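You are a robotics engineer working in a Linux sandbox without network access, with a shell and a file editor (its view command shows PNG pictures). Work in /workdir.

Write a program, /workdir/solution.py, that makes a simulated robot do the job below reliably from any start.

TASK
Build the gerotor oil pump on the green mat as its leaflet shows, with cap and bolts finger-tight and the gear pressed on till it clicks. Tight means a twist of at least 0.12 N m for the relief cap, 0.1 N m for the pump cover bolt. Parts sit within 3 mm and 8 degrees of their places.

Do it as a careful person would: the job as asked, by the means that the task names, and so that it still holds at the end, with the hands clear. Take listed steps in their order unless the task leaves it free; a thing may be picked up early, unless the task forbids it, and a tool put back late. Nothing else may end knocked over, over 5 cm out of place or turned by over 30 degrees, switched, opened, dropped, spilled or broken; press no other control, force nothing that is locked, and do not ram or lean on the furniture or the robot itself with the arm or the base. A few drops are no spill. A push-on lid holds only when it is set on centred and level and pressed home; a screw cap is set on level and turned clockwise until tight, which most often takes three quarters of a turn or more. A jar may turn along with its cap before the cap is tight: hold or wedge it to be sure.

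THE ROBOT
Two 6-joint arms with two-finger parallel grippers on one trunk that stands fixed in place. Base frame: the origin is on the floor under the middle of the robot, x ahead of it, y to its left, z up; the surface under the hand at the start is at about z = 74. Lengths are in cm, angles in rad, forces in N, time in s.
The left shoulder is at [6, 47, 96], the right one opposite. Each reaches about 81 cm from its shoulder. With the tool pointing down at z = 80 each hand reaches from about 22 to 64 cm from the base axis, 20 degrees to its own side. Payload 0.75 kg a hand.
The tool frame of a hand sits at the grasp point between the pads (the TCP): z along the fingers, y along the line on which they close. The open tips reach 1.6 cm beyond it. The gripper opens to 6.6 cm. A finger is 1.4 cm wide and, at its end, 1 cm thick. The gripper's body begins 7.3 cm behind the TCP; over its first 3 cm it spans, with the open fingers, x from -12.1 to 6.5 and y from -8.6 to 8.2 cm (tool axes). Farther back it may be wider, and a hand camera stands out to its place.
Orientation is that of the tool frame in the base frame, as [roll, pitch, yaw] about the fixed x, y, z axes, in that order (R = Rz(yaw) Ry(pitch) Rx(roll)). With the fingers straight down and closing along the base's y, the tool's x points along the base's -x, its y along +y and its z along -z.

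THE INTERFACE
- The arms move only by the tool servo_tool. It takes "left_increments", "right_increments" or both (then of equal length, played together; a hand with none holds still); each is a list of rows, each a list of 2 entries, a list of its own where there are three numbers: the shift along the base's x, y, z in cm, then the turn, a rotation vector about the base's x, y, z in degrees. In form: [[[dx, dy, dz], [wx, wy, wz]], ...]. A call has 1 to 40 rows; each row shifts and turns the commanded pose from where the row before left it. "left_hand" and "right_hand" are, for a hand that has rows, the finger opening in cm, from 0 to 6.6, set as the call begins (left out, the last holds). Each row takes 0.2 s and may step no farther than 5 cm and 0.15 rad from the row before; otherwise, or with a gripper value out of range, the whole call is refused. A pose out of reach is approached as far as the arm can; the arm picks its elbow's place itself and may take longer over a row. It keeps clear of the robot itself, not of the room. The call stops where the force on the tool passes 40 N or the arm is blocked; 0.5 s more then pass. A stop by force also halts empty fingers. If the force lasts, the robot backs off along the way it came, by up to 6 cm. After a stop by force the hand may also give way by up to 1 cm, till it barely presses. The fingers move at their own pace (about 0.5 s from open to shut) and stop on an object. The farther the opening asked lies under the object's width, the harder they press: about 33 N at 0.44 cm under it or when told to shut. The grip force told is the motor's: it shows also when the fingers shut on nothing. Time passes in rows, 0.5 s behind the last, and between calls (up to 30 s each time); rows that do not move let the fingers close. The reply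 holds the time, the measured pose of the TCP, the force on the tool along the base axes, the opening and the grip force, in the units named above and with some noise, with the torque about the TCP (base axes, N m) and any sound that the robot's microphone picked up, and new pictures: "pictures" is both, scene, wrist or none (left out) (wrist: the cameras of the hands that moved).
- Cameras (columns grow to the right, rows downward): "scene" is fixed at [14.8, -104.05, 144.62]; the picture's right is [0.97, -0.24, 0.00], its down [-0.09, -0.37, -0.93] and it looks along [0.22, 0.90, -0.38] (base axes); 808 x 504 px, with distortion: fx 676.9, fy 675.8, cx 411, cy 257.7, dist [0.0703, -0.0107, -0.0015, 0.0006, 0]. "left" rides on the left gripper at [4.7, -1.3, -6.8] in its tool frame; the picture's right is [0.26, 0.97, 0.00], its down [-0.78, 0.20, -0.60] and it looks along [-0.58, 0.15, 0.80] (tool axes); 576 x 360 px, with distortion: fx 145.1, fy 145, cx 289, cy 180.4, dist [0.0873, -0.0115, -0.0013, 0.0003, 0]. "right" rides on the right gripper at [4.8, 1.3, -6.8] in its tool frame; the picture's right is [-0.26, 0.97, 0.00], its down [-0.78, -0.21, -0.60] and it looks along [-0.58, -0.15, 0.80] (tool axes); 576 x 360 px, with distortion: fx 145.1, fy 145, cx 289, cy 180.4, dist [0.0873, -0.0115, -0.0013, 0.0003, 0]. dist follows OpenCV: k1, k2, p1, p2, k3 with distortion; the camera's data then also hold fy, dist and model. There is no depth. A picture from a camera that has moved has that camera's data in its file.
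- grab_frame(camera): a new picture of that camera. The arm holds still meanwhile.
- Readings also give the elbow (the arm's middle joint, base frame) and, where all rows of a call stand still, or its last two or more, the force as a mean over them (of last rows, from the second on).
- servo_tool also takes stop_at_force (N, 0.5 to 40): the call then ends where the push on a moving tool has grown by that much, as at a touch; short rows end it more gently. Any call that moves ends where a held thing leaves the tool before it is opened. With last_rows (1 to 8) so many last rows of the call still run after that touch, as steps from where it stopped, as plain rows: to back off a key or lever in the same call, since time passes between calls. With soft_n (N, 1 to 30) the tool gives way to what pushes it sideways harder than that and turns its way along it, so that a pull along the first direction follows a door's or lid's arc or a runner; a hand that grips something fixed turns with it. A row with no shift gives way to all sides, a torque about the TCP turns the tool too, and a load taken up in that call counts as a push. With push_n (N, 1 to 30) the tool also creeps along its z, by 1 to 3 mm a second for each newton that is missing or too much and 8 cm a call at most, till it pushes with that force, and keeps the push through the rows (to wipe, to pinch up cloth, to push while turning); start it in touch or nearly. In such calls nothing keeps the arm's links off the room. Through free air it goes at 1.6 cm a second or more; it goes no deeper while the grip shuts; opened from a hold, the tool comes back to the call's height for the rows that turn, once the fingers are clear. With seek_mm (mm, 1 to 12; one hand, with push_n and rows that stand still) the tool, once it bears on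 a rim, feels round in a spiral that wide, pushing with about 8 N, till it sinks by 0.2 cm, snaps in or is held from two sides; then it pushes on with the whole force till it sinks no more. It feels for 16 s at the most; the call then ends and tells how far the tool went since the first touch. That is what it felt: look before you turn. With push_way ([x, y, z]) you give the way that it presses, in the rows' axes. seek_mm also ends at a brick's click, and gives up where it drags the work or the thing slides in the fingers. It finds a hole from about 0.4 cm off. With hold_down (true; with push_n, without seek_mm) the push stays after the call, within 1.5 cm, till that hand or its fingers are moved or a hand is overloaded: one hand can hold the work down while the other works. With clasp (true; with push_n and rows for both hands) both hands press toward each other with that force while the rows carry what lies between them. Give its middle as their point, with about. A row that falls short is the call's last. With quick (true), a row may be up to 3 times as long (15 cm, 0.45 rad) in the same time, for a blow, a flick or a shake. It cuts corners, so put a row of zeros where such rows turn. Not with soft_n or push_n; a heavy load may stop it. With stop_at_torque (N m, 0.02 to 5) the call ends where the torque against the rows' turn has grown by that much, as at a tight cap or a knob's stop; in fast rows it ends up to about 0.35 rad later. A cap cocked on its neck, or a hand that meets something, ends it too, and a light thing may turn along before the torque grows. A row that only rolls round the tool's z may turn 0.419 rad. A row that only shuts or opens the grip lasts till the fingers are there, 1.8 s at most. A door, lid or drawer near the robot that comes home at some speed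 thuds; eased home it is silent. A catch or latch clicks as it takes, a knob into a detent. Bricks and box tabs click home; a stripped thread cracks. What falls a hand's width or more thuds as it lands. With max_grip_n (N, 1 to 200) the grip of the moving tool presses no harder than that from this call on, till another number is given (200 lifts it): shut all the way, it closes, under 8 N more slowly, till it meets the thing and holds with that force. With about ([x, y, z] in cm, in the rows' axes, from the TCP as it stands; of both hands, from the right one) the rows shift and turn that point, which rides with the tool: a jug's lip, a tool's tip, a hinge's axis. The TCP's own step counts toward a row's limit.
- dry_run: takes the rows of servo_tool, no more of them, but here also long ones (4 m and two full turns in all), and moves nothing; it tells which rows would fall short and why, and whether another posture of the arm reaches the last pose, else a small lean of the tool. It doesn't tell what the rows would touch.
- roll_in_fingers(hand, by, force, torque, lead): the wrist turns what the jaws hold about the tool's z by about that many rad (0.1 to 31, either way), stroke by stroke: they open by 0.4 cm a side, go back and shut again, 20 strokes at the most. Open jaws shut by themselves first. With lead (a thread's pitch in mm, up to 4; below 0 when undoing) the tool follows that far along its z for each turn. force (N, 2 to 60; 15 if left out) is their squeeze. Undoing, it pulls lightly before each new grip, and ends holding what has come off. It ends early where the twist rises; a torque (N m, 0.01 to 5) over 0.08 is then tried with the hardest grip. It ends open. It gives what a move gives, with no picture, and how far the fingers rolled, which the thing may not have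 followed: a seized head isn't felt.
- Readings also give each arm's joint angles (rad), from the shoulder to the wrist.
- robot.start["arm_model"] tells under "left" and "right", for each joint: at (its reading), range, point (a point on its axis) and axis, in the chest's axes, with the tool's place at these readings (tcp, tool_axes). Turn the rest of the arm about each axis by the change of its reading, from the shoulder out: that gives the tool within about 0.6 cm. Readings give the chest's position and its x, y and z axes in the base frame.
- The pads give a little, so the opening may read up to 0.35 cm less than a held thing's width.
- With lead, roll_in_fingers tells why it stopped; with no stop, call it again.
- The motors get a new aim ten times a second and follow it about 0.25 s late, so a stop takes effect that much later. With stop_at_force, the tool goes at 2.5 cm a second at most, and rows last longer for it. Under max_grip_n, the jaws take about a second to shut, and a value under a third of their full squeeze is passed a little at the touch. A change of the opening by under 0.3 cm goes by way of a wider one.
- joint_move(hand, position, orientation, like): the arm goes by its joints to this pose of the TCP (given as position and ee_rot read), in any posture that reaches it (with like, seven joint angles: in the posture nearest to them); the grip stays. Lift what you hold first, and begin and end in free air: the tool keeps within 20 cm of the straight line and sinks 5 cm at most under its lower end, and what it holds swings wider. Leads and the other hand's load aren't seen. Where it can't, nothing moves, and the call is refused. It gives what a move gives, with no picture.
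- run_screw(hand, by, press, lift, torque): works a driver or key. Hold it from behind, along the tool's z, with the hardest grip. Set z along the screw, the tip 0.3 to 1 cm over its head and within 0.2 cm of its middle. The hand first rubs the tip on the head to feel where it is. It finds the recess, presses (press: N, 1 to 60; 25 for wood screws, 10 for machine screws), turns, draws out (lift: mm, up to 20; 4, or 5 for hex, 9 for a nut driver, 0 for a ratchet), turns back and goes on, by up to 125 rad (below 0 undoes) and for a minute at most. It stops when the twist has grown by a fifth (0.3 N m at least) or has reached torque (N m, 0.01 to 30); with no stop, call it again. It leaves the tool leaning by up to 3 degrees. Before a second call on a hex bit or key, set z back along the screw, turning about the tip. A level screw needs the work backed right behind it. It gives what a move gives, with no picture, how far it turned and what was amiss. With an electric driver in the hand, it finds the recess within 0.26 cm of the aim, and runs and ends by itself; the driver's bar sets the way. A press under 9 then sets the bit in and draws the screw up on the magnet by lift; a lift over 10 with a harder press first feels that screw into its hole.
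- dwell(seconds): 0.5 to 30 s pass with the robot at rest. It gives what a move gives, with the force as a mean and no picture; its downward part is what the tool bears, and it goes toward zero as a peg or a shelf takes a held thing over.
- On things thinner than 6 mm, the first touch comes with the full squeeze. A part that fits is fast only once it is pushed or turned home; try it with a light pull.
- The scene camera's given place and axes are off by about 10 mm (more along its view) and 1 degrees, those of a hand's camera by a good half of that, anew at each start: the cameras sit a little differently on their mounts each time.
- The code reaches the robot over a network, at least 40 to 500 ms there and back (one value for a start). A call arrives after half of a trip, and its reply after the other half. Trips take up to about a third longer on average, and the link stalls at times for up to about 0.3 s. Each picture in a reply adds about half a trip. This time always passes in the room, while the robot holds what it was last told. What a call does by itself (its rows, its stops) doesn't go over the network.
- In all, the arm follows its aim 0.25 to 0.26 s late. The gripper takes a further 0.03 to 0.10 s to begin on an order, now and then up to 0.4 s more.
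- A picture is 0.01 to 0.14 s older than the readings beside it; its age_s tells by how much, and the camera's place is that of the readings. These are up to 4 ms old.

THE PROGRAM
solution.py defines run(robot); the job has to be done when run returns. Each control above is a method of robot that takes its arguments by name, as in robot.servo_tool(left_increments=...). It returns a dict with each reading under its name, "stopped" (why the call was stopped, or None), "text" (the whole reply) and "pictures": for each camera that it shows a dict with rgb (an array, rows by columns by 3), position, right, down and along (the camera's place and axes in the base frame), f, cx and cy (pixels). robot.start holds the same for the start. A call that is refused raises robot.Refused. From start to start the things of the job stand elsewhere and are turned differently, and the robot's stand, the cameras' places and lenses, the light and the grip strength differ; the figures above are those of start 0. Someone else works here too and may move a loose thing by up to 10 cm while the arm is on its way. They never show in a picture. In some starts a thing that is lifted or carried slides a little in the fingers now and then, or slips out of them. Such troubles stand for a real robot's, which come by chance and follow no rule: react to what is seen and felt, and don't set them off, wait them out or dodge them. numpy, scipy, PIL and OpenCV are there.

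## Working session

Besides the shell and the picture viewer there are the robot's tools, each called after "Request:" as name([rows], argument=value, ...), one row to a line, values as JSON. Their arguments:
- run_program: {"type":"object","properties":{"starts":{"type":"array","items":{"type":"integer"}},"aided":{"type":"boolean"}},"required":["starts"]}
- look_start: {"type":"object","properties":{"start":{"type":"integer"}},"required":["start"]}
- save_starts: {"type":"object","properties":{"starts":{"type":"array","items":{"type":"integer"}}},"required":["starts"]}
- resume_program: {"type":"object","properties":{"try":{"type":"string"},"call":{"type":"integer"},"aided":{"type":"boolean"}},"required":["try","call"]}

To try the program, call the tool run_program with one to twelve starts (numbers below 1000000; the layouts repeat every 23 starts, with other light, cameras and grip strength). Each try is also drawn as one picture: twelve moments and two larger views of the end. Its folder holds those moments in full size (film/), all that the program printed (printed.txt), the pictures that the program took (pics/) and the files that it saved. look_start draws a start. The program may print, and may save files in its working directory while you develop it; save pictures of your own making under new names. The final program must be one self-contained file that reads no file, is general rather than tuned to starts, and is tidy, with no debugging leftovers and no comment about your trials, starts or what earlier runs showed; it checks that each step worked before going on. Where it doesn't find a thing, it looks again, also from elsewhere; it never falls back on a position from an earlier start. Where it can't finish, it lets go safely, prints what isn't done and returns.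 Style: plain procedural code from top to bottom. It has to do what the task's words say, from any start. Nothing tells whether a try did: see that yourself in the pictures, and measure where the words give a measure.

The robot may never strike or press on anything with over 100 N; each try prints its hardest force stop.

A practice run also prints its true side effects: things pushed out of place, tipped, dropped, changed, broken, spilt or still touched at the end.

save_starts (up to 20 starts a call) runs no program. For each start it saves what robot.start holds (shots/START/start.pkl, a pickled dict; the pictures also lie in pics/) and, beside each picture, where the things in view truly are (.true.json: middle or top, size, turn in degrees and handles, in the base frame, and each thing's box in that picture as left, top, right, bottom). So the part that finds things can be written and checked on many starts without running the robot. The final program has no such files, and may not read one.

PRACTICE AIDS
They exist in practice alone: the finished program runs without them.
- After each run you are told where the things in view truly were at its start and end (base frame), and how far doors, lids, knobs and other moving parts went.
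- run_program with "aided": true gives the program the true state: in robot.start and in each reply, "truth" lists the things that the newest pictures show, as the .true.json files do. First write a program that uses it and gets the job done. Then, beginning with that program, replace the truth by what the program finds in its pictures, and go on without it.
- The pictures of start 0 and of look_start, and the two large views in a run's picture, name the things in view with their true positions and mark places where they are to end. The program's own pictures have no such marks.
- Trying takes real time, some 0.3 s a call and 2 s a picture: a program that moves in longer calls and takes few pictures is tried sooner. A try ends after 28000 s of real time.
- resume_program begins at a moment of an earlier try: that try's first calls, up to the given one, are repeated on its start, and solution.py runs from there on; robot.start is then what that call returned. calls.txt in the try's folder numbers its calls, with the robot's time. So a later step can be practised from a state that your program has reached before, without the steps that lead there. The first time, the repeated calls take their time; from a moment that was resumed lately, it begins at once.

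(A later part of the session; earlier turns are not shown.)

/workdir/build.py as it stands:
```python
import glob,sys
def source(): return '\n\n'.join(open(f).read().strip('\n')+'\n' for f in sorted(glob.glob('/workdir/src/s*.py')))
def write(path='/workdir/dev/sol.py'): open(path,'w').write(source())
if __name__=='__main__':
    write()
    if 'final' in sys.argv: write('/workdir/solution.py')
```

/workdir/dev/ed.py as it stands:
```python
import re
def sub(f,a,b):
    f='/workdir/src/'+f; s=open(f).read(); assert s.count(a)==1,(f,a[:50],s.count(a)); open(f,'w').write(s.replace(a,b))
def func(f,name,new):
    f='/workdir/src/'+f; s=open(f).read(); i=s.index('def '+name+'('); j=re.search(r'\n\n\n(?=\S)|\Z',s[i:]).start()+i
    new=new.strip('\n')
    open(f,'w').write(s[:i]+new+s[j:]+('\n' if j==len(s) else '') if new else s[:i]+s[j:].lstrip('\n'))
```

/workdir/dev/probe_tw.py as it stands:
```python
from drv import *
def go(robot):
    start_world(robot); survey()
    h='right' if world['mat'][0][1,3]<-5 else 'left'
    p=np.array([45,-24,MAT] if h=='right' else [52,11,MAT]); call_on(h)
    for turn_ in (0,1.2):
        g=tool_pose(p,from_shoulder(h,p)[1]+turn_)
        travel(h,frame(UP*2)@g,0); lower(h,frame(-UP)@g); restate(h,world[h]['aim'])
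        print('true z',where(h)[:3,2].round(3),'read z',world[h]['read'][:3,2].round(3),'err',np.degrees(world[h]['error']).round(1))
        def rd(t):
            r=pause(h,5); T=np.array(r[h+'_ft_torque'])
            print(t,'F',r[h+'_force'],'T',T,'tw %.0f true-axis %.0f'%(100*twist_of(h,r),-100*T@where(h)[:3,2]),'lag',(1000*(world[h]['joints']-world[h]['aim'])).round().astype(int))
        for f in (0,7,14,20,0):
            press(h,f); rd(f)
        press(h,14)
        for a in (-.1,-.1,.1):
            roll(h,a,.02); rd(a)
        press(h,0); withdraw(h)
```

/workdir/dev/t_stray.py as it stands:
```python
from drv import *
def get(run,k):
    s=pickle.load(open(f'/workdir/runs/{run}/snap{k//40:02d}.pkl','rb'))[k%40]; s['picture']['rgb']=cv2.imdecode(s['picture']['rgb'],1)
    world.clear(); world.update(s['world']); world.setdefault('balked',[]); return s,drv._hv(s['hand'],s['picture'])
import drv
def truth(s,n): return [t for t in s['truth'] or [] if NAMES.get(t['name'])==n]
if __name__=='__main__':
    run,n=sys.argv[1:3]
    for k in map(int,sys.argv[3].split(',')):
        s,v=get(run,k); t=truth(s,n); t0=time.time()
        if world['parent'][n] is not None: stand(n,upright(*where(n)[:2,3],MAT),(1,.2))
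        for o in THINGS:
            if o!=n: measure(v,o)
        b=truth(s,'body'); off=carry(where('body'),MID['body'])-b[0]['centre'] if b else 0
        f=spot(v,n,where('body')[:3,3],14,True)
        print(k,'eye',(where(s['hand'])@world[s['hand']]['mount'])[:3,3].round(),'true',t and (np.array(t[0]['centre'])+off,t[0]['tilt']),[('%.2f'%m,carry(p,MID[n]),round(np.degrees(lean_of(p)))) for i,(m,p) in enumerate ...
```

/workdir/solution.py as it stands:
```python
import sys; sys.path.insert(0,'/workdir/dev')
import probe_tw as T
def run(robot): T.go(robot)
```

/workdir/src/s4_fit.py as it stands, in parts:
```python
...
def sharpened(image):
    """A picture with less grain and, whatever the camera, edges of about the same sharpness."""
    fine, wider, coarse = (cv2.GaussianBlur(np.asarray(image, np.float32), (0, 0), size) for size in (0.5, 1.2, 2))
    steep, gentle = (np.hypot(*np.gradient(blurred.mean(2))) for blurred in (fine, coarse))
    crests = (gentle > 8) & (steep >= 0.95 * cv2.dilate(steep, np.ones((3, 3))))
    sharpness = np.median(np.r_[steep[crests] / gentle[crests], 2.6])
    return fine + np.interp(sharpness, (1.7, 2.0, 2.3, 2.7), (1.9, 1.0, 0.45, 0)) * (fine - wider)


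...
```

Request:
run_program(starts=[625,652], aided=true)

```text
start 625: the program crashed; ended at 21 s after 13 calls; force stops 0; side effects: none; picture: runs/028_start625/film.png
truly, at the start (base frame, cm): pump body middle [51.5, -14.1, 76.0], turned 50.0 degrees; outer rotor middle [44.6, 2.9, 74.7], turned 19.0 degrees; inner rotor with shaft middle [37.5, 5.1, 78.2], turned -65.0 degrees; pump cover middle [56.0, 3.2, 75.0], turned 65.0 degrees; brass relief plunger middle [32.9, 0.4, 74.8], turned -18.0 degrees; red relief spring middle [37.5, -14.4, 76.1], turned -90.0 degrees; pump cover bolt middle [37.5, -2.9, 75.8], turned -90.0 degrees; pump cover bolt middle [37.5, -8.4, 75.8], turned -90.0 degrees; relief cap middle [64.0, -16.4, 74.9], turned -99.0 degrees; drive gear middle [55.3, -30.2, 74.9], turned 48.0 degrees; fuel injector middle [42.8, -37.2, 78.3], turned -90.0 degrees; injector grommet middle [36.0, -36.7, 74.7], turned -90.0 degrees; fuel injector middle [42.8, -42.2, 78.3], turned -90.0 degrees; injector grommet middle [36.0, -41.7, 74.7], turned -90.0 degrees; fuel injector middle [42.8, -47.2, 78.3], turned -90.0 degrees; injector grommet middle [36.0, -46.7, 74.7], turned -90.0 degrees
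truly, at the end (base frame, cm): pump body middle [51.5, -14.1, 76.0], turned 50.0 degrees; outer rotor middle [44.6, 2.9, 74.7], turned 19.0 degrees; inner rotor with shaft middle [37.5, 5.1, 78.2], turned -65.0 degrees; pump cover middle [56.0, 3.2, 75.0], turned 65.0 degrees; brass relief plunger middle [32.9, 0.4, 74.8], turned -18.0 degrees; red relief spring middle [37.5, -14.4, 76.1], turned -90.0 degrees; pump cover bolt middle [37.5, -2.9, 75.8], turned -90.0 degrees; pump cover bolt middle [37.5, -8.4, 75.8], turned -90.0 degrees; relief cap middle [64.0, -16.4, 74.9], turned -99.0 degrees; drive gear middle [55.3, -30.2, 74.9], turned 48.0 degrees; fuel injector middle [42.8, -37.2, 78.3], turned -90.0 degrees; injector grommet middle [36.0, -36.7, 74.7], turned -90.0 degrees; fuel injector middle [42.8, -42.2, 78.3], turned -90.0 degrees; injector grommet middle [36.0, -41.7, 74.7], turned -90.0 degrees; fuel injector middle [42.8, -47.2, 78.3], turned -90.0 degrees; injector grommet middle [36.0, -46.7, 74.7], turned -90.0 degrees
Traceback (most recent call last):
  File "solution.py", line 3, in run
    def run(robot): T.go(robot)
                    ~~~~^^^^^^^
  File "/workdir/dev/probe_tw.py", line 3, in go
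    start_world(robot); survey()
                        ~~~~~~^^
  File "/workdir/dev/sol.py", line 1564, in survey
    views[-1]["things"] = take_stock(views[-1])
                          ~~~~~~~~~~^^^^^^^^^^^
  File "/workdir/dev/sol.py", line 1542, in take_stock
    things += [name] * adopt(view, name, spot(view, name, where(view["hand"])[:3, 3], 30))
                                         ~~~~^^^^^^^^^^^^^^^^^^^^^^^^^^^^^^^^^^^^^^^^^^^^
  File "/workdir/dev/sol.py", line 1450, in spot
    fit = match(view, name, 3)
  File "/workdir/dev/drv.py", line 38, in match
    f=_match(view,name,farthest); view.setdefault('log',[]).append(f"{name}:{f['score']:.2f}/{f['count']:.0f}/{f.get('strain',0):.0f}"); return f
  File "/workdir/dev/sol.py", line 687, in match
    fit = search_pose(view, pose, edges, rates @ world["spread"] @ rates.T, farthest)
  File "/workdir/dev/sol.py", line 456, in search_pose
    for shift in best_shifts(view, seen, reach, 1 + (reach > 3) + 2 * (reach > 12)):
                 ~~~~~~~~~~~^^^^^^^^^^^^^^^^^^^^^^^^^^^^^^^^^^^^^^^^^^^^^^^^^^^^^^^
  File "/workdir/dev/sol.py", line 435, in best_shifts
    view["edges"] = edge_map(view["tone"], 0.9)
                    ~~~~~~~~^^^^^^^^^^^^^^^^^^^
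  File "/workdir/dev/sol.py", line 422, in edge_map
    across, down = (cv2.Sobel(image, cv2.CV_32F, a, 1 - a, ksize=3, scale=0.125) for a in (1, 0))
    ^^^^^^^^^^^^
  File "/workdir/dev/sol.py", line 422, in <genexpr>
    across, down = (cv2.Sobel(image, cv2.CV_32F, a, 1 - a, ksize=3, scale=0.125) for a in (1, 0))
                    ~~~~~~~~~^^^^^^^^^^^^^^^^^^^^^^^^^^^^^^^^^^^^^^^^^^^^^^^^^^^
cv2.error: OpenCV(4.12.0) /io/opencv/modules/imgproc/src/filter.simd.hpp:3096: error: (-213:The function/feature is not implemented) Unsupported combination of buffer format (=22), and destination format (=21) in function 'getLinearColumnFilter'

start 652: the program crashed; ended at 19 s after 13 calls; force stops 0; side effects: none; picture: runs/028_start652/film.png
truly, at the start (base frame, cm): pump body middle [52.1, 0.1, 76.0], turned 99.0 degrees; outer rotor middle [40.0, 15.0, 74.7], turned 13.0 degrees; inner rotor with shaft middle [32.5, 20.1, 78.2], turned -65.0 degrees; pump cover middle [59.8, 19.5, 75.0], turned -82.0 degrees; brass relief plunger middle [47.8, -14.3, 74.8], turned 112.0 degrees; red relief spring middle [32.5, 0.6, 76.1], turned -90.0 degrees; pump cover bolt middle [32.5, 12.1, 75.8], turned -90.0 degrees; pump cover bolt middle [32.5, 6.6, 75.8], turned -90.0 degrees; relief cap middle [46.7, 16.1, 74.9], turned 88.0 degrees; drive gear middle [40.1, 5.9, 74.9], turned -86.0 degrees; fuel injector middle [37.8, -22.2, 78.3], turned -90.0 degrees; injector grommet middle [31.0, -21.7, 74.7], turned -90.0 degrees; fuel injector middle [37.8, -27.2, 78.3], turned -90.0 degrees; injector grommet middle [31.0, -26.7, 74.7], turned -90.0 degrees; fuel injector middle [37.8, -32.2, 78.3], turned -90.0 degrees; injector grommet middle [31.0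, -31.7, 74.7], turned -90.0 degrees
truly, at the end (base frame, cm): pump body middle [52.1, 0.1, 76.0], turned 99.0 degrees; outer rotor middle [40.0, 15.0, 74.7], turned 13.0 degrees; inner rotor with shaft middle [32.5, 20.1, 78.2], turned -65.0 degrees; pump cover middle [59.8, 19.5, 75.0], turned -82.0 degrees; brass relief plunger middle [47.8, -14.3, 74.8], turned 112.0 degrees; red relief spring middle [32.5, 0.6, 76.1], turned -90.0 degrees; pump cover bolt middle [32.5, 12.1, 75.8], turned -90.0 degrees; pump cover bolt middle [32.5, 6.6, 75.8], turned -90.0 degrees; relief cap middle [46.7, 16.1, 74.9], turned 88.0 degrees; drive gear middle [40.1, 5.9, 74.9], turned -86.0 degrees; fuel injector middle [37.8, -22.2, 78.3], turned -90.0 degrees; fuel injector middle [37.8, -27.2, 78.3], turned -90.0 degrees; injector grommet middle [31.0, -21.7, 74.7], turned -90.0 degrees; fuel injector middle [37.8, -32.2, 78.3], turned -90.0 degrees; injector grommet middle [31.0, -26.7, 74.7], turned -90.0 degrees; injector grommet middle [31.0, -31.7, 74.7], turned -90.0 degrees
Traceback (most recent call last):
  File "solution.py", line 3, in run
    def run(robot): T.go(robot)
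                    ~~~~^^^^^^^
  File "/workdir/dev/probe_tw.py", line 3, in go
    start_world(robot); survey()
                        ~~~~~~^^
  File "/workdir/dev/sol.py", line 1564, in survey
    views[-1]["things"] = take_stock(views[-1])
                          ~~~~~~~~~~^^^^^^^^^^^
  File "/workdir/dev/sol.py", line 1542, in take_stock
    things += [name] * adopt(view, name, spot(view, name, where(view["hand"])[:3, 3], 30))
                                         ~~~~^^^^^^^^^^^^^^^^^^^^^^^^^^^^^^^^^^^^^^^^^^^^
  File "/workdir/dev/sol.py", line 1450, in spot
    fit = match(view, name, 3)
  File "/workdir/dev/drv.py", line 38, in match
    f=_match(view,name,farthest); view.setdefault('log',[]).append(f"{name}:{f['score']:.2f}/{f['count']:.0f}/{f.get('strain',0):.0f}"); return f
  File "/workdir/dev/sol.py", line 687, in match
    fit = search_pose(view, pose, edges, rates @ world["spread"] @ rates.T, farthest)
  File "/workdir/dev/sol.py", line 456, in search_pose
    for shift in best_shifts(view, seen, reach, 1 + (reach > 3) + 2 * (reach > 12)):
                 ~~~~~~~~~~~^^^^^^^^^^^^^^^^^^^^^^^^^^^^^^^^^^^^^^^^^^^^^^^^^^^^^^^
  File "/workdir/dev/sol.py", line 435, in best_shifts
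    view["edges"] = edge_map(view["tone"], 0.9)
                    ~~~~~~~~^^^^^^^^^^^^^^^^^^^
  File "/workdir/dev/sol.py", line 422, in edge_map
    across, down = (cv2.Sobel(image, cv2.CV_32F, a, 1 - a, ksize=3, scale=0.125) for a in (1, 0))
    ^^^^^^^^^^^^
  File "/workdir/dev/sol.py", line 422, in <genexpr>
    across, down = (cv2.Sobel(image, cv2.CV_32F, a, 1 - a, ksize=3, scale=0.125) for a in (1, 0))
                    ~~~~~~~~~^^^^^^^^^^^^^^^^^^^^^^^^^^^^^^^^^^^^^^^^^^^^^^^^^^^
cv2.error: OpenCV(4.12.0) /io/opencv/modules/imgproc/src/filter.simd.hpp:3096: error: (-213:The function/feature is not implemented) Unsupported combination of buffer format (=22), and destination format (=21) in function 'getLinearColumnFilter'
```

```bash
cd /workdir/dev; export OMP_NUM_THREADS=1 OPENBLAS_NUM_THREADS=1; python3 - <<'EOF'
from ed import *
sub('s4_fit.py','''fine + np.interp(sharpness, (1.7, 2.0, 2.3, 2.7), (1.9, 1.0, 0.45, 0)) * (fine - wider)''','''fine + float(np.interp(sharpness, (1.7, 2.0, 2.3, 2.7), (1.9, 1.0, 0.45, 0))) * (fine - wider)''')
EOF
python3 ../build.py; python3 t_stray.py 026_start800 "outer rotor" 4,20
```

```text
Traceback (most recent call last):
  File "/workdir/dev/t_stray.py", line 11, in <module>
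    if world['parent'][n] is not None: stand(n,upright(*where(n)[:2,3],MAT),(1,.2))
       ~~~~~~~~~~~~~~~^^^
KeyError: 'outer rotor'
```

Request:
run_program(starts=[625,652], aided=true)

```text
start 625: the program ran to its end; ended at 172 s after 93 calls; force stops 0; side effects: none; picture: runs/029_start625/film.png
truly, at the start (base frame, cm): pump body middle [51.5, -14.1, 76.0], turned 50.0 degrees; outer rotor middle [44.6, 2.9, 74.7], turned 19.0 degrees; inner rotor with shaft middle [37.5, 5.1, 78.2], turned -65.0 degrees; pump cover middle [56.0, 3.2, 75.0], turned 65.0 degrees; brass relief plunger middle [32.9, 0.4, 74.8], turned -18.0 degrees; red relief spring middle [37.5, -14.4, 76.1], turned -90.0 degrees; pump cover bolt middle [37.5, -2.9, 75.8], turned -90.0 degrees; pump cover bolt middle [37.5, -8.4, 75.8], turned -90.0 degrees; relief cap middle [64.0, -16.4, 74.9], turned -99.0 degrees; drive gear middle [55.3, -30.2, 74.9], turned 48.0 degrees; fuel injector middle [42.8, -37.2, 78.3], turned -90.0 degrees; injector grommet middle [36.0, -36.7, 74.7], turned -90.0 degrees; fuel injector middle [42.8, -42.2, 78.3], turned -90.0 degrees; injector grommet middle [36.0, -41.7, 74.7], turned -90.0 degrees; fuel injector middle [42.8, -47.2, 78.3], turned -90.0 degrees; injector grommet middle [36.0, -46.7, 74.7], turned -90.0 degrees
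truly, at the end (base frame, cm): pump body middle [51.5, -14.1, 76.0], turned 50.0 degrees; outer rotor middle [44.6, 2.9, 74.7], turned 19.0 degrees; inner rotor with shaft middle [37.5, 5.1, 78.2], turned -65.0 degrees; pump cover middle [56.0, 3.2, 75.0], turned 65.0 degrees; brass relief plunger middle [32.9, 0.4, 74.8], turned -18.0 degrees; red relief spring middle [37.5, -14.4, 76.1], turned -90.0 degrees; pump cover bolt middle [37.5, -2.9, 75.8], turned -90.0 degrees; pump cover bolt middle [37.5, -8.4, 75.8], turned -90.0 degrees; relief cap middle [64.0, -16.4, 74.9], turned -99.0 degrees; drive gear middle [55.3, -30.2, 74.9], turned 48.0 degrees; fuel injector middle [42.8, -37.2, 78.3], turned -90.0 degrees; injector grommet middle [36.0, -36.7, 74.7], turned -90.0 degrees; fuel injector middle [42.8, -42.2, 78.3], turned -90.0 degrees; fuel injector middle [42.8, -47.2, 78.3], turned -90.0 degrees; intake manifold middle [53.2, -54.7, 80.3], turned -90.0 degrees; fuel rail middle [64.3, -54.7, 77.8], turned -90.0 degrees
:0.68/208/3 outer rotor:0.68/201/2 outer rotor:0.69/209/1 outer rotor:0.68/218/0 gear:0.65/63/0 gear:0.63/64/0 gear:0.65/63/0 gear:0.65/64/0 body:0.81/310/0 cap:0.74/32/0 rack:0.57/79/13 cover:0.82/72/0 outer rotor:0.68/218/0 gear:0.65/63/0
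  pic 2 call 0 right gear:0.76/205/1 cover:0.80/277/2 cap:0.74/39/0 body:0.91/239/1 gear:0.76/205/1 cover:0.80/275/2 cap:0.73/39/0
  pic 3 call 0 left bolt 2:0.82/29/0 plunger:0.76/29/0 spring:0.85/27/0 outer rotor:0.39/46/1 rack:0.75/298/0 inner rotor:0.71/59/0 cover:0.75/52/1 bolt 1:0.78/28/0 bolt 2:0.83/29/0 plunger:0.76/28/0 spring:0.85/27/0
  pic 4 call 0 left cover:0.79/96/1 rack:0.37/24/1 inner rotor:0.47/4/0 rack:0.35/24/1 body:0.82/427/1 outer rotor:0.84/194/12 cover:0.79/96/1 inner rotor:0.50/4/0
  pic 5 call 0 left cover:0.80/211/3 cap:0.76/76/4 body:0.79/40/0 cover:0.80/211/3 cap:0.76/76/4 body:0.80/40/0
true z [ 0.  0. -1.] read z [-0.03  0.05 -1.  ] err [-2.   0.9 -1.5  4.5  0.2  2.2]
0 F [0.4, -0.2, -1.1] T [-0.01  0.22 -0.01] tw -2 true-axis -1 lag [ 1 22  6  2  1  0]
7 F [-1.0, -2.2, 14.2] T [-0.02 -0.06  0.  ] tw 0 true-axis 0 lag [  1 -12  -6   1  -1   3]
14 F [-1.6, -1.7, 22.6] T [-0.06 -0.06  0.02] tw 2 true-axis 2 lag [  1 -29  -6   1  -3   2]
20 F [5.3, 2.3, 29.0] T [-0.39  0.28  0.12] tw 9 true-axis 12 lag [  1 -41 -11   1   0   2]
0 F [2.4, 0.9, -1.9] T [-0.05 -0.03  0.05] tw 5 true-axis 5 lag [ 0 20  9  0  0  1]
-0.1 F [4.5, 0.6, 22.3] T [-0.16  0.27  0.19] tw 17 true-axis 19 lag [  0 -27  -9  10  -1   3]
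-0.1 F [-0.7, -1.4, 21.4] T [ 0.01 -0.06  0.1 ] tw 10 true-axis 10 lag [  2 -27 -10   9   0   5]
0.1 F [6.0, 2.6, 26.3] T [-0.39  0.38  0.04] tw 1 true-axis 4 lag [  1 -27  -9   7  -3 -16]
true z [ 0.  0. -1.] read z [-0.03  0.05 -1.  ] err [-2.   0.9 -1.5  4.5  0.2  2.2]
0 F [0.5, 0.8, 0.9] T [-0.16  0.32 -0.01] tw -3 true-axis -1 lag [ 1 23  7  3  4 -5]
7 F [-1.6, -0.2, 16.3] T [-0.31  0.12  0.06] tw 4 true-axis 6 lag [  2 -13  -5   2   1  -2]
14 F [-1.1, -1.6, 23.1] T [-0.29  0.03  0.09] tw 8 true-axis 9 lag [  1 -29  -8   4   5  -4]
20 F [-3.4, -3.1, 28.0] T [-0.16 -0.3   0.07] tw 8 true-axis 7 lag [  1 -42 -12   4   5  -4]
0 F [3.5, 0.0, 4.6] T [-0.23  0.46 -0.03] tw -6 true-axis -3 lag [ 1 23  8  0  6 -1]
-0.1 F [3.7, -0.2, 25.9] T [-0.45  0.35  0.26] tw 23 true-axis 26 lag [  1 -29 -10   8   5  10]
-0.1 F [7.0, 2.0, 24.2] T [-0.45  0.38  0.29] tw 26 true-axis 29 lag [  2 -28 -10   9   3  14]
0.1 F [-3.3, -2.3, 25.0] T [-0.28 -0.03 -0.05] tw -6 true-axis -5 lag [  4 -29  -9   1   3 -11]

start 652: the program ran to its end; ended at 150 s after 90 calls; force stops 0; side effects: none; picture: runs/029_start652/film.png
truly, at the start (base frame, cm): pump body middle [52.1, 0.1, 76.0], turned 99.0 degrees; outer rotor middle [40.0, 15.0, 74.7], turned 13.0 degrees; inner rotor with shaft middle [32.5, 20.1, 78.2], turned -65.0 degrees; pump cover middle [59.8, 19.5, 75.0], turned -82.0 degrees; brass relief plunger middle [47.8, -14.3, 74.8], turned 112.0 degrees; red relief spring middle [32.5, 0.6, 76.1], turned -90.0 degrees; pump cover bolt middle [32.5, 12.1, 75.8], turned -90.0 degrees; pump cover bolt middle [32.5, 6.6, 75.8], turned -90.0 degrees; relief cap middle [46.7, 16.1, 74.9], turned 88.0 degrees; drive gear middle [40.1, 5.9, 74.9], turned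 -86.0 degrees; fuel injector middle [37.8, -22.2, 78.3], turned -90.0 degrees; injector grommet middle [31.0, -21.7, 74.7], turned -90.0 degrees; fuel injector middle [37.8, -27.2, 78.3], turned -90.0 degrees; injector grommet middle [31.0, -26.7, 74.7], turned -90.0 degrees; fuel injector middle [37.8, -32.2, 78.3], turned -90.0 degrees; injector grommet middle [31.0, -31.7, 74.7], turned -90.0 degrees
truly, at the end (base frame, cm): pump body middle [52.1, 0.1, 76.0], turned 99.0 degrees; outer rotor middle [40.0, 15.0, 74.7], turned 13.0 degrees; inner rotor with shaft middle [32.5, 20.1, 78.2], turned -65.0 degrees; pump cover middle [59.8, 19.5, 75.0], turned -82.0 degrees; brass relief plunger middle [47.8, -14.3, 74.8], turned 112.0 degrees; red relief spring middle [32.5, 0.6, 76.1], turned -90.0 degrees; pump cover bolt middle [32.5, 12.1, 75.8], turned -90.0 degrees; pump cover bolt middle [32.5, 6.6, 75.8], turned -90.0 degrees; relief cap middle [46.7, 16.1, 74.9], turned 88.0 degrees; drive gear middle [40.1, 5.9, 74.9], turned -86.0 degrees; oil pump leaflet middle [77.9, 5.8, 95.3], turned -88.0 degrees; fuel injector middle [37.8, -32.2, 78.3], turned -90.0 degrees; fuel injector middle [37.8, -37.2, 78.3], turned -90.0 degrees; fuel injector middle [37.8, -27.2, 78.3], turned -90.0 degrees; rail spacer middle [31.0, -42.2, 76.0], turned -90.0 degrees; injector grommet middle [31.0, -31.7, 74.7], turned -90.0 degrees
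 gear:0.61/107/0 rack:0.77/420/2 plunger:0.77/14/0
  pic 1 call 0 right body:0.73/311/0 body:0.54/317/0 body:0.29/291/0 body:0.53/307/0 body:0.40/274/0 body:0.73/311/0 body:0.73/317/0 gear:0.71/85/0 plunger:0.71/13/1 outer rotor:0.61/31/1 body:0.73/315/0
  pic 2 call 0 right body:0.74/198/1 body:0.74/197/1
  pic 3 call 0 left cap:0.32/48/0 cap:0.83/34/0 cap:0.83/34/0 gear:0.78/110/0 rack:0.80/324/1 inner rotor:0.69/77/1 outer rotor:0.82/127/0 bolt 1:0.67/18/0 body:0.78/38/1 bolt 2:0.68/31/2 spring:0.78/27/0 plunger:0.96/12/0 cover:0.84/57/0 cap:0.83/34/0
  pic 4 call 0 left outer rotor:0.91/146/1 cap:0.83/30/0 plunger:0.70/42/0 body:0.88/343/2 cover:0.86/131/0 gear:0.75/131/1 outer rotor:0.91/146/1 cap:0.83/30/0 plunger:0.70/42/0
  pic 5 call 0 left cover:0.88/209/0 body:0.86/165/1 cover:0.88/209/0 body:0.86/165/1
true z [ 0.   -0.01 -1.  ] read z [-0.07 -0.14 -0.99] err [ 2.7  0.8 -1.1 -9.2  0.8  4.1]
0 F [-10.4, 8.3, 0.0] T [-0.1  -0.3   0.04] tw -1 true-axis 4 lag [ 0 21 13 -1 -4 -2]
7 F [14.0, -9.3, 14.0] T [ 0.35  0.18 -0.12] tw -7 true-axis -12 lag [  1 -10  -5  -3  -2   3]
14 F [9.9, -7.5, 22.1] T [ 0.6   0.11 -0.18] tw -12 true-axis -18 lag [ -1 -37   0   2 -10  -2]
20 F [14.5, -10.2, 29.4] T [ 0.77  0.1  -0.17] tw -10 true-axis -17 lag [  0 -52  -7   0  -8   0]
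0 F [-12.1, 9.2, 1.0] T [-0.12 -0.22  0.02] tw -2 true-axis 2 lag [-1 19 19  1 -8 -1]
-0.1 F [9.6, -6.0, 20.8] T [ 0.47  0.15 -0.03] tw 3 true-axis -3 lag [  1 -29 -12   0   0  13]
-0.1 F [-4.7, 2.9, 19.4] T [ 0.31 -0.32  0.  ] tw -2 true-axis -0 lag [  1 -30 -11   3   1   8]
0.1 F [-10.5, 6.6, 19.5] T [ 0.14 -0.36 -0.06] tw -10 true-axis -6 lag [  1 -36   2   0 -10 -11]
true z [ 0.01  0.   -1.  ] read z [-0.07 -0.13 -0.99] err [ 2.7  0.8 -1.1 -9.2  0.8  4.1]
0 F [1.6, -0.2, -0.9] T [-0.06  0.05  0.01] tw 1 true-axis 1 lag [-1 26  3  2  6 -3]
7 F [11.2, -8.3, 11.5] T [ 0.41  0.18 -0.14] tw -8 true-axis -14 lag [  1 -12  13   0 -10  -3]
14 F [-13.6, 8.5, 19.4] T [ 0.16 -0.32 -0.09] tw -12 true-axis -9 lag [  0 -39   6   0  -6  -4]
20 F [-16.1, 12.3, 27.2] T [ 0.19 -0.32 -0.08] tw -11 true-axis -8 lag [  0 -47 -16   2   8  -5]
0 F [-7.5, 5.7, -1.1] T [-0.11 -0.04  0.04] tw 3 true-axis 4 lag [ 2 25 14  0 -1  0]
-0.1 F [-13.2, 8.8, 19.6] T [-0.02 -0.16  0.07] tw 5 true-axis 7 lag [  1 -24 -16   3  10  12]
-0.1 F [-2.0, 2.1, 18.8] T [ 0.29 -0.06  0.02] tw 3 true-axis 2 lag [  2 -27 -11   2   2   7]
0.1 F [11.0, -6.8, 20.1] T [ 0.51  0.14 -0.25] tw -19 true-axis -25 lag [  2 -24 -16   2   8 -13]
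```

```bash
cd /workdir; cp /tmp/wrapper.py /workdir/solution.py; cat solution.py; ls; ls dev | head -100; wc -l dev/src/*.py src/*.py 2>/dev/null
```

```text
import sys; sys.path.insert(0,'/workdir/dev')
import tracer as T
def run(robot): T.go(robot)
build.py
dev
old
pics
runs
shots
solution.py
src
start0
tools_show.py
v
__pycache__
c_aim.py
c_aim2.py
c_aim3.py
c_all.py
c_all.txt
c_all2.py
c_body.py
c_finger.py
c_fric.py
c_kin.py
c_shapes.py
calib.py
cams.pkl
dbg.py
drv.py
ed.py
ex.py
fric.pkl
geo.py
jumps.py
lay.py
lint.py
mock.py
mock.sh
models0.py
mounts.pkl
mv.py
mv2.py
mv3.py
mv4.py
o.sh
p1_geom.py
p2_shape.py
p3_fit.py
p4_arm.py
par.pkl
plot.py
probe_lib.py
probe_tw.py
show.py
sol.py
sol_020.py
st_ecc.py
st_fr.py
st_ins.py
st_pick.py
st_tw.py
sv.py
sv2.py
sv3.py
sv4.py
sv5.py
sv6.py
t1.py
t2.py
t3.py
t4.py
t5.py
t_10.py
t_arm.py
t_blur.py
t_chk.py
t_force.py
t_grid.py
t_hold.py
t_inhand.py
t_lay.py
t_load.py
t_loose.py
t_noise.py
t_pb.py
t_post.py
t_post2.py
t_rack.py
t_refit.py
t_rel.py
t_sag.py
t_seat.py
t_seat2.py
t_sharp.py
t_stray.py
t_tight.py
t_wall.py
t_why.py
t_why2.py
t_z.py
tracer.py
view.py
    81 src/s1_geom.py
   123 src/s2_shape.py
    92 src/s3_parts.py
   175 src/s4_fit.py
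   220 src/s5_world.py
   203 src/s6_move.py
   364 src/s7_plan.py
   380 src/s8_find.py
   249 src/s9_job.py
   286 src/s9z_run.py
  2173 total
```

```bash
cd /workdir; cat src/s9z_run.py 2>/dev/null || cat dev/src/s9z_run.py
```

```text
# ---------------------------------------------------------------- the steps of the leaflet

PITCH, FLAT = 0.125, np.pi / 3
# How far above its seat a part stands before it is screwed or pressed home.
PROUD = {"cap": 0.7, "bolt": 0.72, "gear": 0.3}


def home_of(name):
    return np.array(SEATS[name] if world["parent"][name] == "body" else RACK_HOLES[name][:3, 3])


def height_of(name):
    """How far a part stands above its seat or its hole in the rack."""
    return world["pose"][name][2, 3] - home_of(name)[2]


def stand_home(name, height, yaw, spin):
    """Takes a part to stand upright in its seat or hole, turned by about this yaw and no higher than it can."""
    proud = PROUD.get(kind_of(name), 0) * (world["parent"][name] == "body")
    pose = upright(*home_of(name) + UP * np.clip(height, 0, 1.1 * proud), yaw)
    set_node(name, world["parent"][name], pose, [0.03, 0.03, 0.03 + 0.08 * proud, 0.003, 0.003, spin])


def shows_home(view, name):
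    """Whether a picture shows a part where it is believed to stand on the body or in the rack.
    Only its inner edges count, as the body's own outline looks like that of the cover or a rotor."""
    if not measure(view, world["parent"][name]):
        return False
    share = paint_share(view, name, view["back"] @ relate(view["hand"], name)[0])
    if name == "plunger":
        return share > 0.06
    if not measure_turned(view, name) or share < 0.3 or lean_of(world["pose"][name]) > 0.15:
        return False
    pose, edges = view["back"] @ relate(view["hand"], name)[0], edges_of(view, name)
    score = fit_pose(view, pose, edges[np.hypot(edges[:, 0], edges[:, 1]) < 2.4], 1e4 * np.eye(6), pose, (1.5,))["score"]
    return score > 0.42 and -0.3 < height_of(name) < 0.3 + 1.5 * PROUD.get(kind_of(name), 0)


def check_home(name, slack=0.05):
    """Looks for a part in its seat or hole, give or take some slack, from where the hand is and then from elsewhere."""
    parent, pose, eyes = world["parent"][name], world["pose"][name], []
    for attempt in range(4):
        set_node(name, parent, pose, [slack, slack, 0.15 + slack, slack / 4, slack / 4, 0.06])
        if parent == "body":
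            doubt("body", np.multiply([0.15, 0.15, 0, 0, 0, 0.03], 1 + attempt))
        view = view_of(top_of(name), 11, eyes) if attempt else picture_by(world["working"])
        if view is not None and shows_home(view, name):
            stand_home(name, height_of(name), yaw_of(world["pose"][name]), 0.02)
            return True
    return False


def regain(name):
    """After a mishap, finds the body again, and then the part: in its seat, in the rack or somewhere on the mat."""
    doubt("body", [0.3, 0.3, 0, 0, 0, 0.06])
    view = view_of(top_of("body"), 15)
    if view is None or "body" not in measure_all(view):
        inspect("body") if children_of("body") else place_body()
    if world["parent"][name] in HANDS or (world["parent"][name] is None and name not in world["astray"]):
        return
    last, proud = where(name), frame(UP * PROUD.get(kind_of(name), 0))
    homes = {"body": proud @ seats_of(name)[0], "rack": RACK_HOLES.get(name), world["parent"][name]: world["pose"][name]}
    for parent in ("body", "rack"):
        if homes.get(parent) is not None and length(gap(where(parent) @ homes[parent], last)[:2]) < 6:
            set_node(name, parent, homes[parent], np.zeros(6))
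            if check_home(name, 0.2):
                return
    stand(name, upright(*last[:2, 3], MAT, yaw_of(last)), (1.0, 0.2))
    world["astray"].add(name)


def over_head(hand, name):
    """The tool straight over a part on the body, with the wrist's axis on the seat's, the fingers on two flats,
    and the camera above the body, or one of its ears, as far as the wrist allows."""
    x, y, z = SEATS[name]
    tips = carry(where("body"), (x, y, z + height_of(name) + HOLDS[kind_of(name)][0]))
    bearing = from_shoulder(hand, tips)[1]
    outward = wrap(yaw_of(where("body")) + np.arctan2(y, x) - bearing, 2 * np.pi if x or y else np.pi)
    facing = bearing + np.clip(outward, -1.8, 1.8)
    return tool_pose(tips, facing + wrap(yaw_of(where(name)) - facing, FLAT)) @ frame((0.25, 0, 0))


def tip_height(hand):
    """How far the fingertips are above the body's foot."""
    return carry(relate("body", hand)[0], TIP)[2]


def reach_down(hand, name):
    call_on(hand)
    travel(hand, raised(hand, over_head(hand, name), 3.5), opening_for(name))
    expect(hand, "body", 0.15)
    move(hand, raised(hand, over_head(hand, name), 1.8), pace=1)
    expect(hand, "body", 0.03)
    descend(hand, name, over_head(hand, name), 1.8)


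def take_hold(hand, name):
    """Shuts the fingers on a part that stands on the body. Tells whether they have it where they should."""
    width = HOLDS[kind_of(name)][1]
    drive(hand, [pressing_aim(hand, 0)] * 3, 0)
    return width - 0.35 < world[hand]["opening"] < 1.12 * width


def release(hand, name):
    press(hand, 0)
    pause(hand, 3, opening_for(name))


def roll(hand, angle, pace=0.35, sink=0.0, **options):
    """Turns the wrist, counterclockwise from above, while the hand sinks by so much."""
    aim = world[hand]["aim"]
    change = ROLL * angle + np.linalg.solve(rates_at(hand), np.r_[-sink * UP, 0, 0, 0])
    return drive(hand, np.linspace(aim, aim + change, 2 + int(abs(angle) / pace))[1:], **options)


def twist_of(hand, reply):
    """The torque with which the hand turns clockwise."""
    return -float(np.dot(reply[hand + "_ft_torque"], world[hand]["read"][:3, 2]))


def tighten(hand):
    """Turns on in small steps. Tells whether the twist that the screw takes comes to well over finger-tight."""
    press(hand, 14)
    twists = []
    for step in range(16):
        twists.append(twist_of(hand, roll(hand, -0.03, 0.02)))
        if step > 2 and np.mean(twists[-4:]) > 0.27:
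            return True
        if step > 6 and np.mean(twists[-5:]) < 0.14:
            return False
    return np.mean(twists[-8:]) > 0.2


def stroke(hand, name):
    """Turns a cap or bolt that is in the fingers by two thirds of a turn, or till it is tight, and tells if it is.
    The hand presses down on it so that the body doesn't turn along. Fingertips that rub on the body prove nothing."""
    press(hand, 11)
    start = world[hand]["joints"][5]
    reply = roll(hand, -4 * FLAT, 0.105, 2 / 3 * PITCH, stop_at_torque=0.08)
    tight = (reply["stopped"] or twist_of(hand, reply) > 0.12) and tighten(hand) and tip_height(hand) > TOWER_TOP + 0.2
    height = height_of(name) + (world[hand]["joints"][5] - start) * PITCH / (2 * np.pi)
    stand_home(name, height, facing_of(where(hand)) - yaw_of(where("body")), 0.1)
    return tight


def note_miss(hand, name):
    """What a failed grip tells of a cap or bolt: the fingers were above its head, on its corners or on a bolt's flange."""
    tips, height, opening = tip_height(hand) - SEATS[name][2], height_of(name), world[hand]["opening"]
    if opening < 0.9:
        height = min(height, tips - shape_of(name)["bounds"][1, 2])
    elif opening < 1.75:
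        height = max(height, tips - 0.15)
    stand_home(name, height, yaw_of(world["pose"][name]) + FLAT / 3, 0.15)


def follow_body(hand, name, most):
    """Measures the body, which may have turned along with a screw by up to some angle. Tells whether it is seen."""
    view, pivot, yaws = picture_by(hand), frame(SEATS[name]), np.arange(0, most, 0.07)
    doubt("body", [0.15, 0.15, 0, 0, 0, 0.04], pivot=SEATS[name])
    steps = [pivot @ upright(0, 0, 0, -yaw) @ inverse(pivot) for yaw in yaws]
    return measure_among(view, "body", steps, yaws / 10) and "body" in measure_all(view)


def screw_in(name):
    hand, arm = world["main"], world[world["main"]]
    reach_down(hand, name)
    for _ in range(26):
        roll(hand, FLAT * np.floor((2.8 - arm["aim"][5]) / FLAT))
        gripped = take_hold(hand, name)
        tight = gripped and stroke(hand, name)
        if not gripped:
            note_miss(hand, name)
        release(hand, name)
        if tight:
            withdraw(hand)
            follow_body(hand, name, 0.6)
            if check_home(name) and height_of(name) < 0.35:
                return
            raise RuntimeError(f"the {name} is stuck above its seat")
        roll(hand, joints_for(hand, over_head(hand, name))[5] - arm["aim"][5])
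        if gripped and (follow_body(hand, name, 0.1) or follow_body(hand, name, 0.6)):
            settle(hand, over_head(hand, name), tolerance=0.12, level=0.12, tries=3)
        else:
            reach_down(hand, name)
    raise RuntimeError(f"the {name} did not come tight")


def skew_of(name):
    return wrap(yaw_of(world["pose"][name]), np.pi)


def true_up(name):
    """Turns the cover on the shaft till its holes stand over those of the body.
    It may turn as the fingers shut, so it is measured while they hold it."""
    hand = world["main"]
    for allowed in (0.035, 0.035, 0.05, 0.07, 0.09):
        if abs(skew_of(name)) < allowed:
            return
        reach_down(hand, name)
        for _ in range(4 * take_hold(hand, name)):
            view = picture_by(hand)
            if not measure_turned(view, name) or name not in measure_all(view) or abs(skew_of(name)) < 0.015:
                break
            turn_joints(hand, -skew_of(name) * ROLL, free=False)
            stand_home(name, 0, yaw_of(world["pose"][name]) - skew_of(name), 0.02)
        release(hand, name)
        withdraw(hand)
        if not check_home(name):
            break
    raise RuntimeError(f"the {name} is not in line with the body")


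def press_on(name):
    """Presses the gear down its shaft till it clicks."""
    hand = world["main"]
    reach_down(hand, name)
    if take_hold(hand, name):
        for force in (8, 13, 18, 18):
            press(hand, force)
    release(hand, name)
    withdraw(hand)
    if "snap" not in world["heard"] or not check_home(name):
        raise RuntimeError(f"the {name} did not click")


def fit(name):
    """Does one step of the leaflet, from whatever state an earlier attempt at it has left."""
    if name == "cap" and world["parent"]["spring"] != "body":
        fit("spring")
    if world["parent"][name] != "body":
        if world["parent"][name] != world["main"]:
            fetch(name)
        world["heard"] = ""
        seat = insert(name)
        let_go(world["main"], name, "body", frame(UP * PROUD.get(kind_of(name), 0)) @ seat)
        if not check_home(name):
            raise RuntimeError(f"the {name} is not seen in its seat")
    finish = {"cap": screw_in, "cover": true_up, "bolt": screw_in, "gear": press_on}.get(kind_of(name))
    if finish:
        finish(name)


def back_off(for_good=False):
    """After a mishap the hand lets go of anything that it isn't carrying and rises.
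    It sets down what it carries, unless that is a part which can't stand and will be tried again."""
    hand = world["working"]
    if hand is None:
        return
    press(hand, 0)
    pause(hand, 3, None if children_of(hand) else max(2.5, world[hand]["opening"] + 0.8))
    withdraw(hand, (2, 7), 1.5)
    for name in children_of(hand):
        if for_good or can_stand(name) or hand != world["main"] or lying(where(name)):
            set_down(hand, name)


def persist(step, *arguments):
    """Tries a step till it works, a few times at most."""
    for attempt in range(9):
        try:
            if attempt:
                back_off()
                if step is fit:
                    regain(*arguments)
                if arguments == ("cap",) and world["parent"]["cap"] != "body":
                    regain("spring")
                for name in world["astray"] & set(children_of(None)):
                    inspect(name)
            step(*arguments)
            return True
        except Exception as trouble:
            print("Trouble:", trouble)
    return False


def run(robot):
    start_world(robot)
    steps = [("finding the kit", survey), ("placing the body", place_body)]
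    steps += [(f"fitting the {name}", fit, name) for name in SEATS]
    while steps and persist(*steps[0][1:]):
        steps.pop(0)
    if steps:
        persist(back_off, True)
    if world["working"] is not None:
        persist(park, world["working"])
    print("Not done: " + ", ".join(step[0] for step in steps) + "." if steps else "The pump is built.")
```

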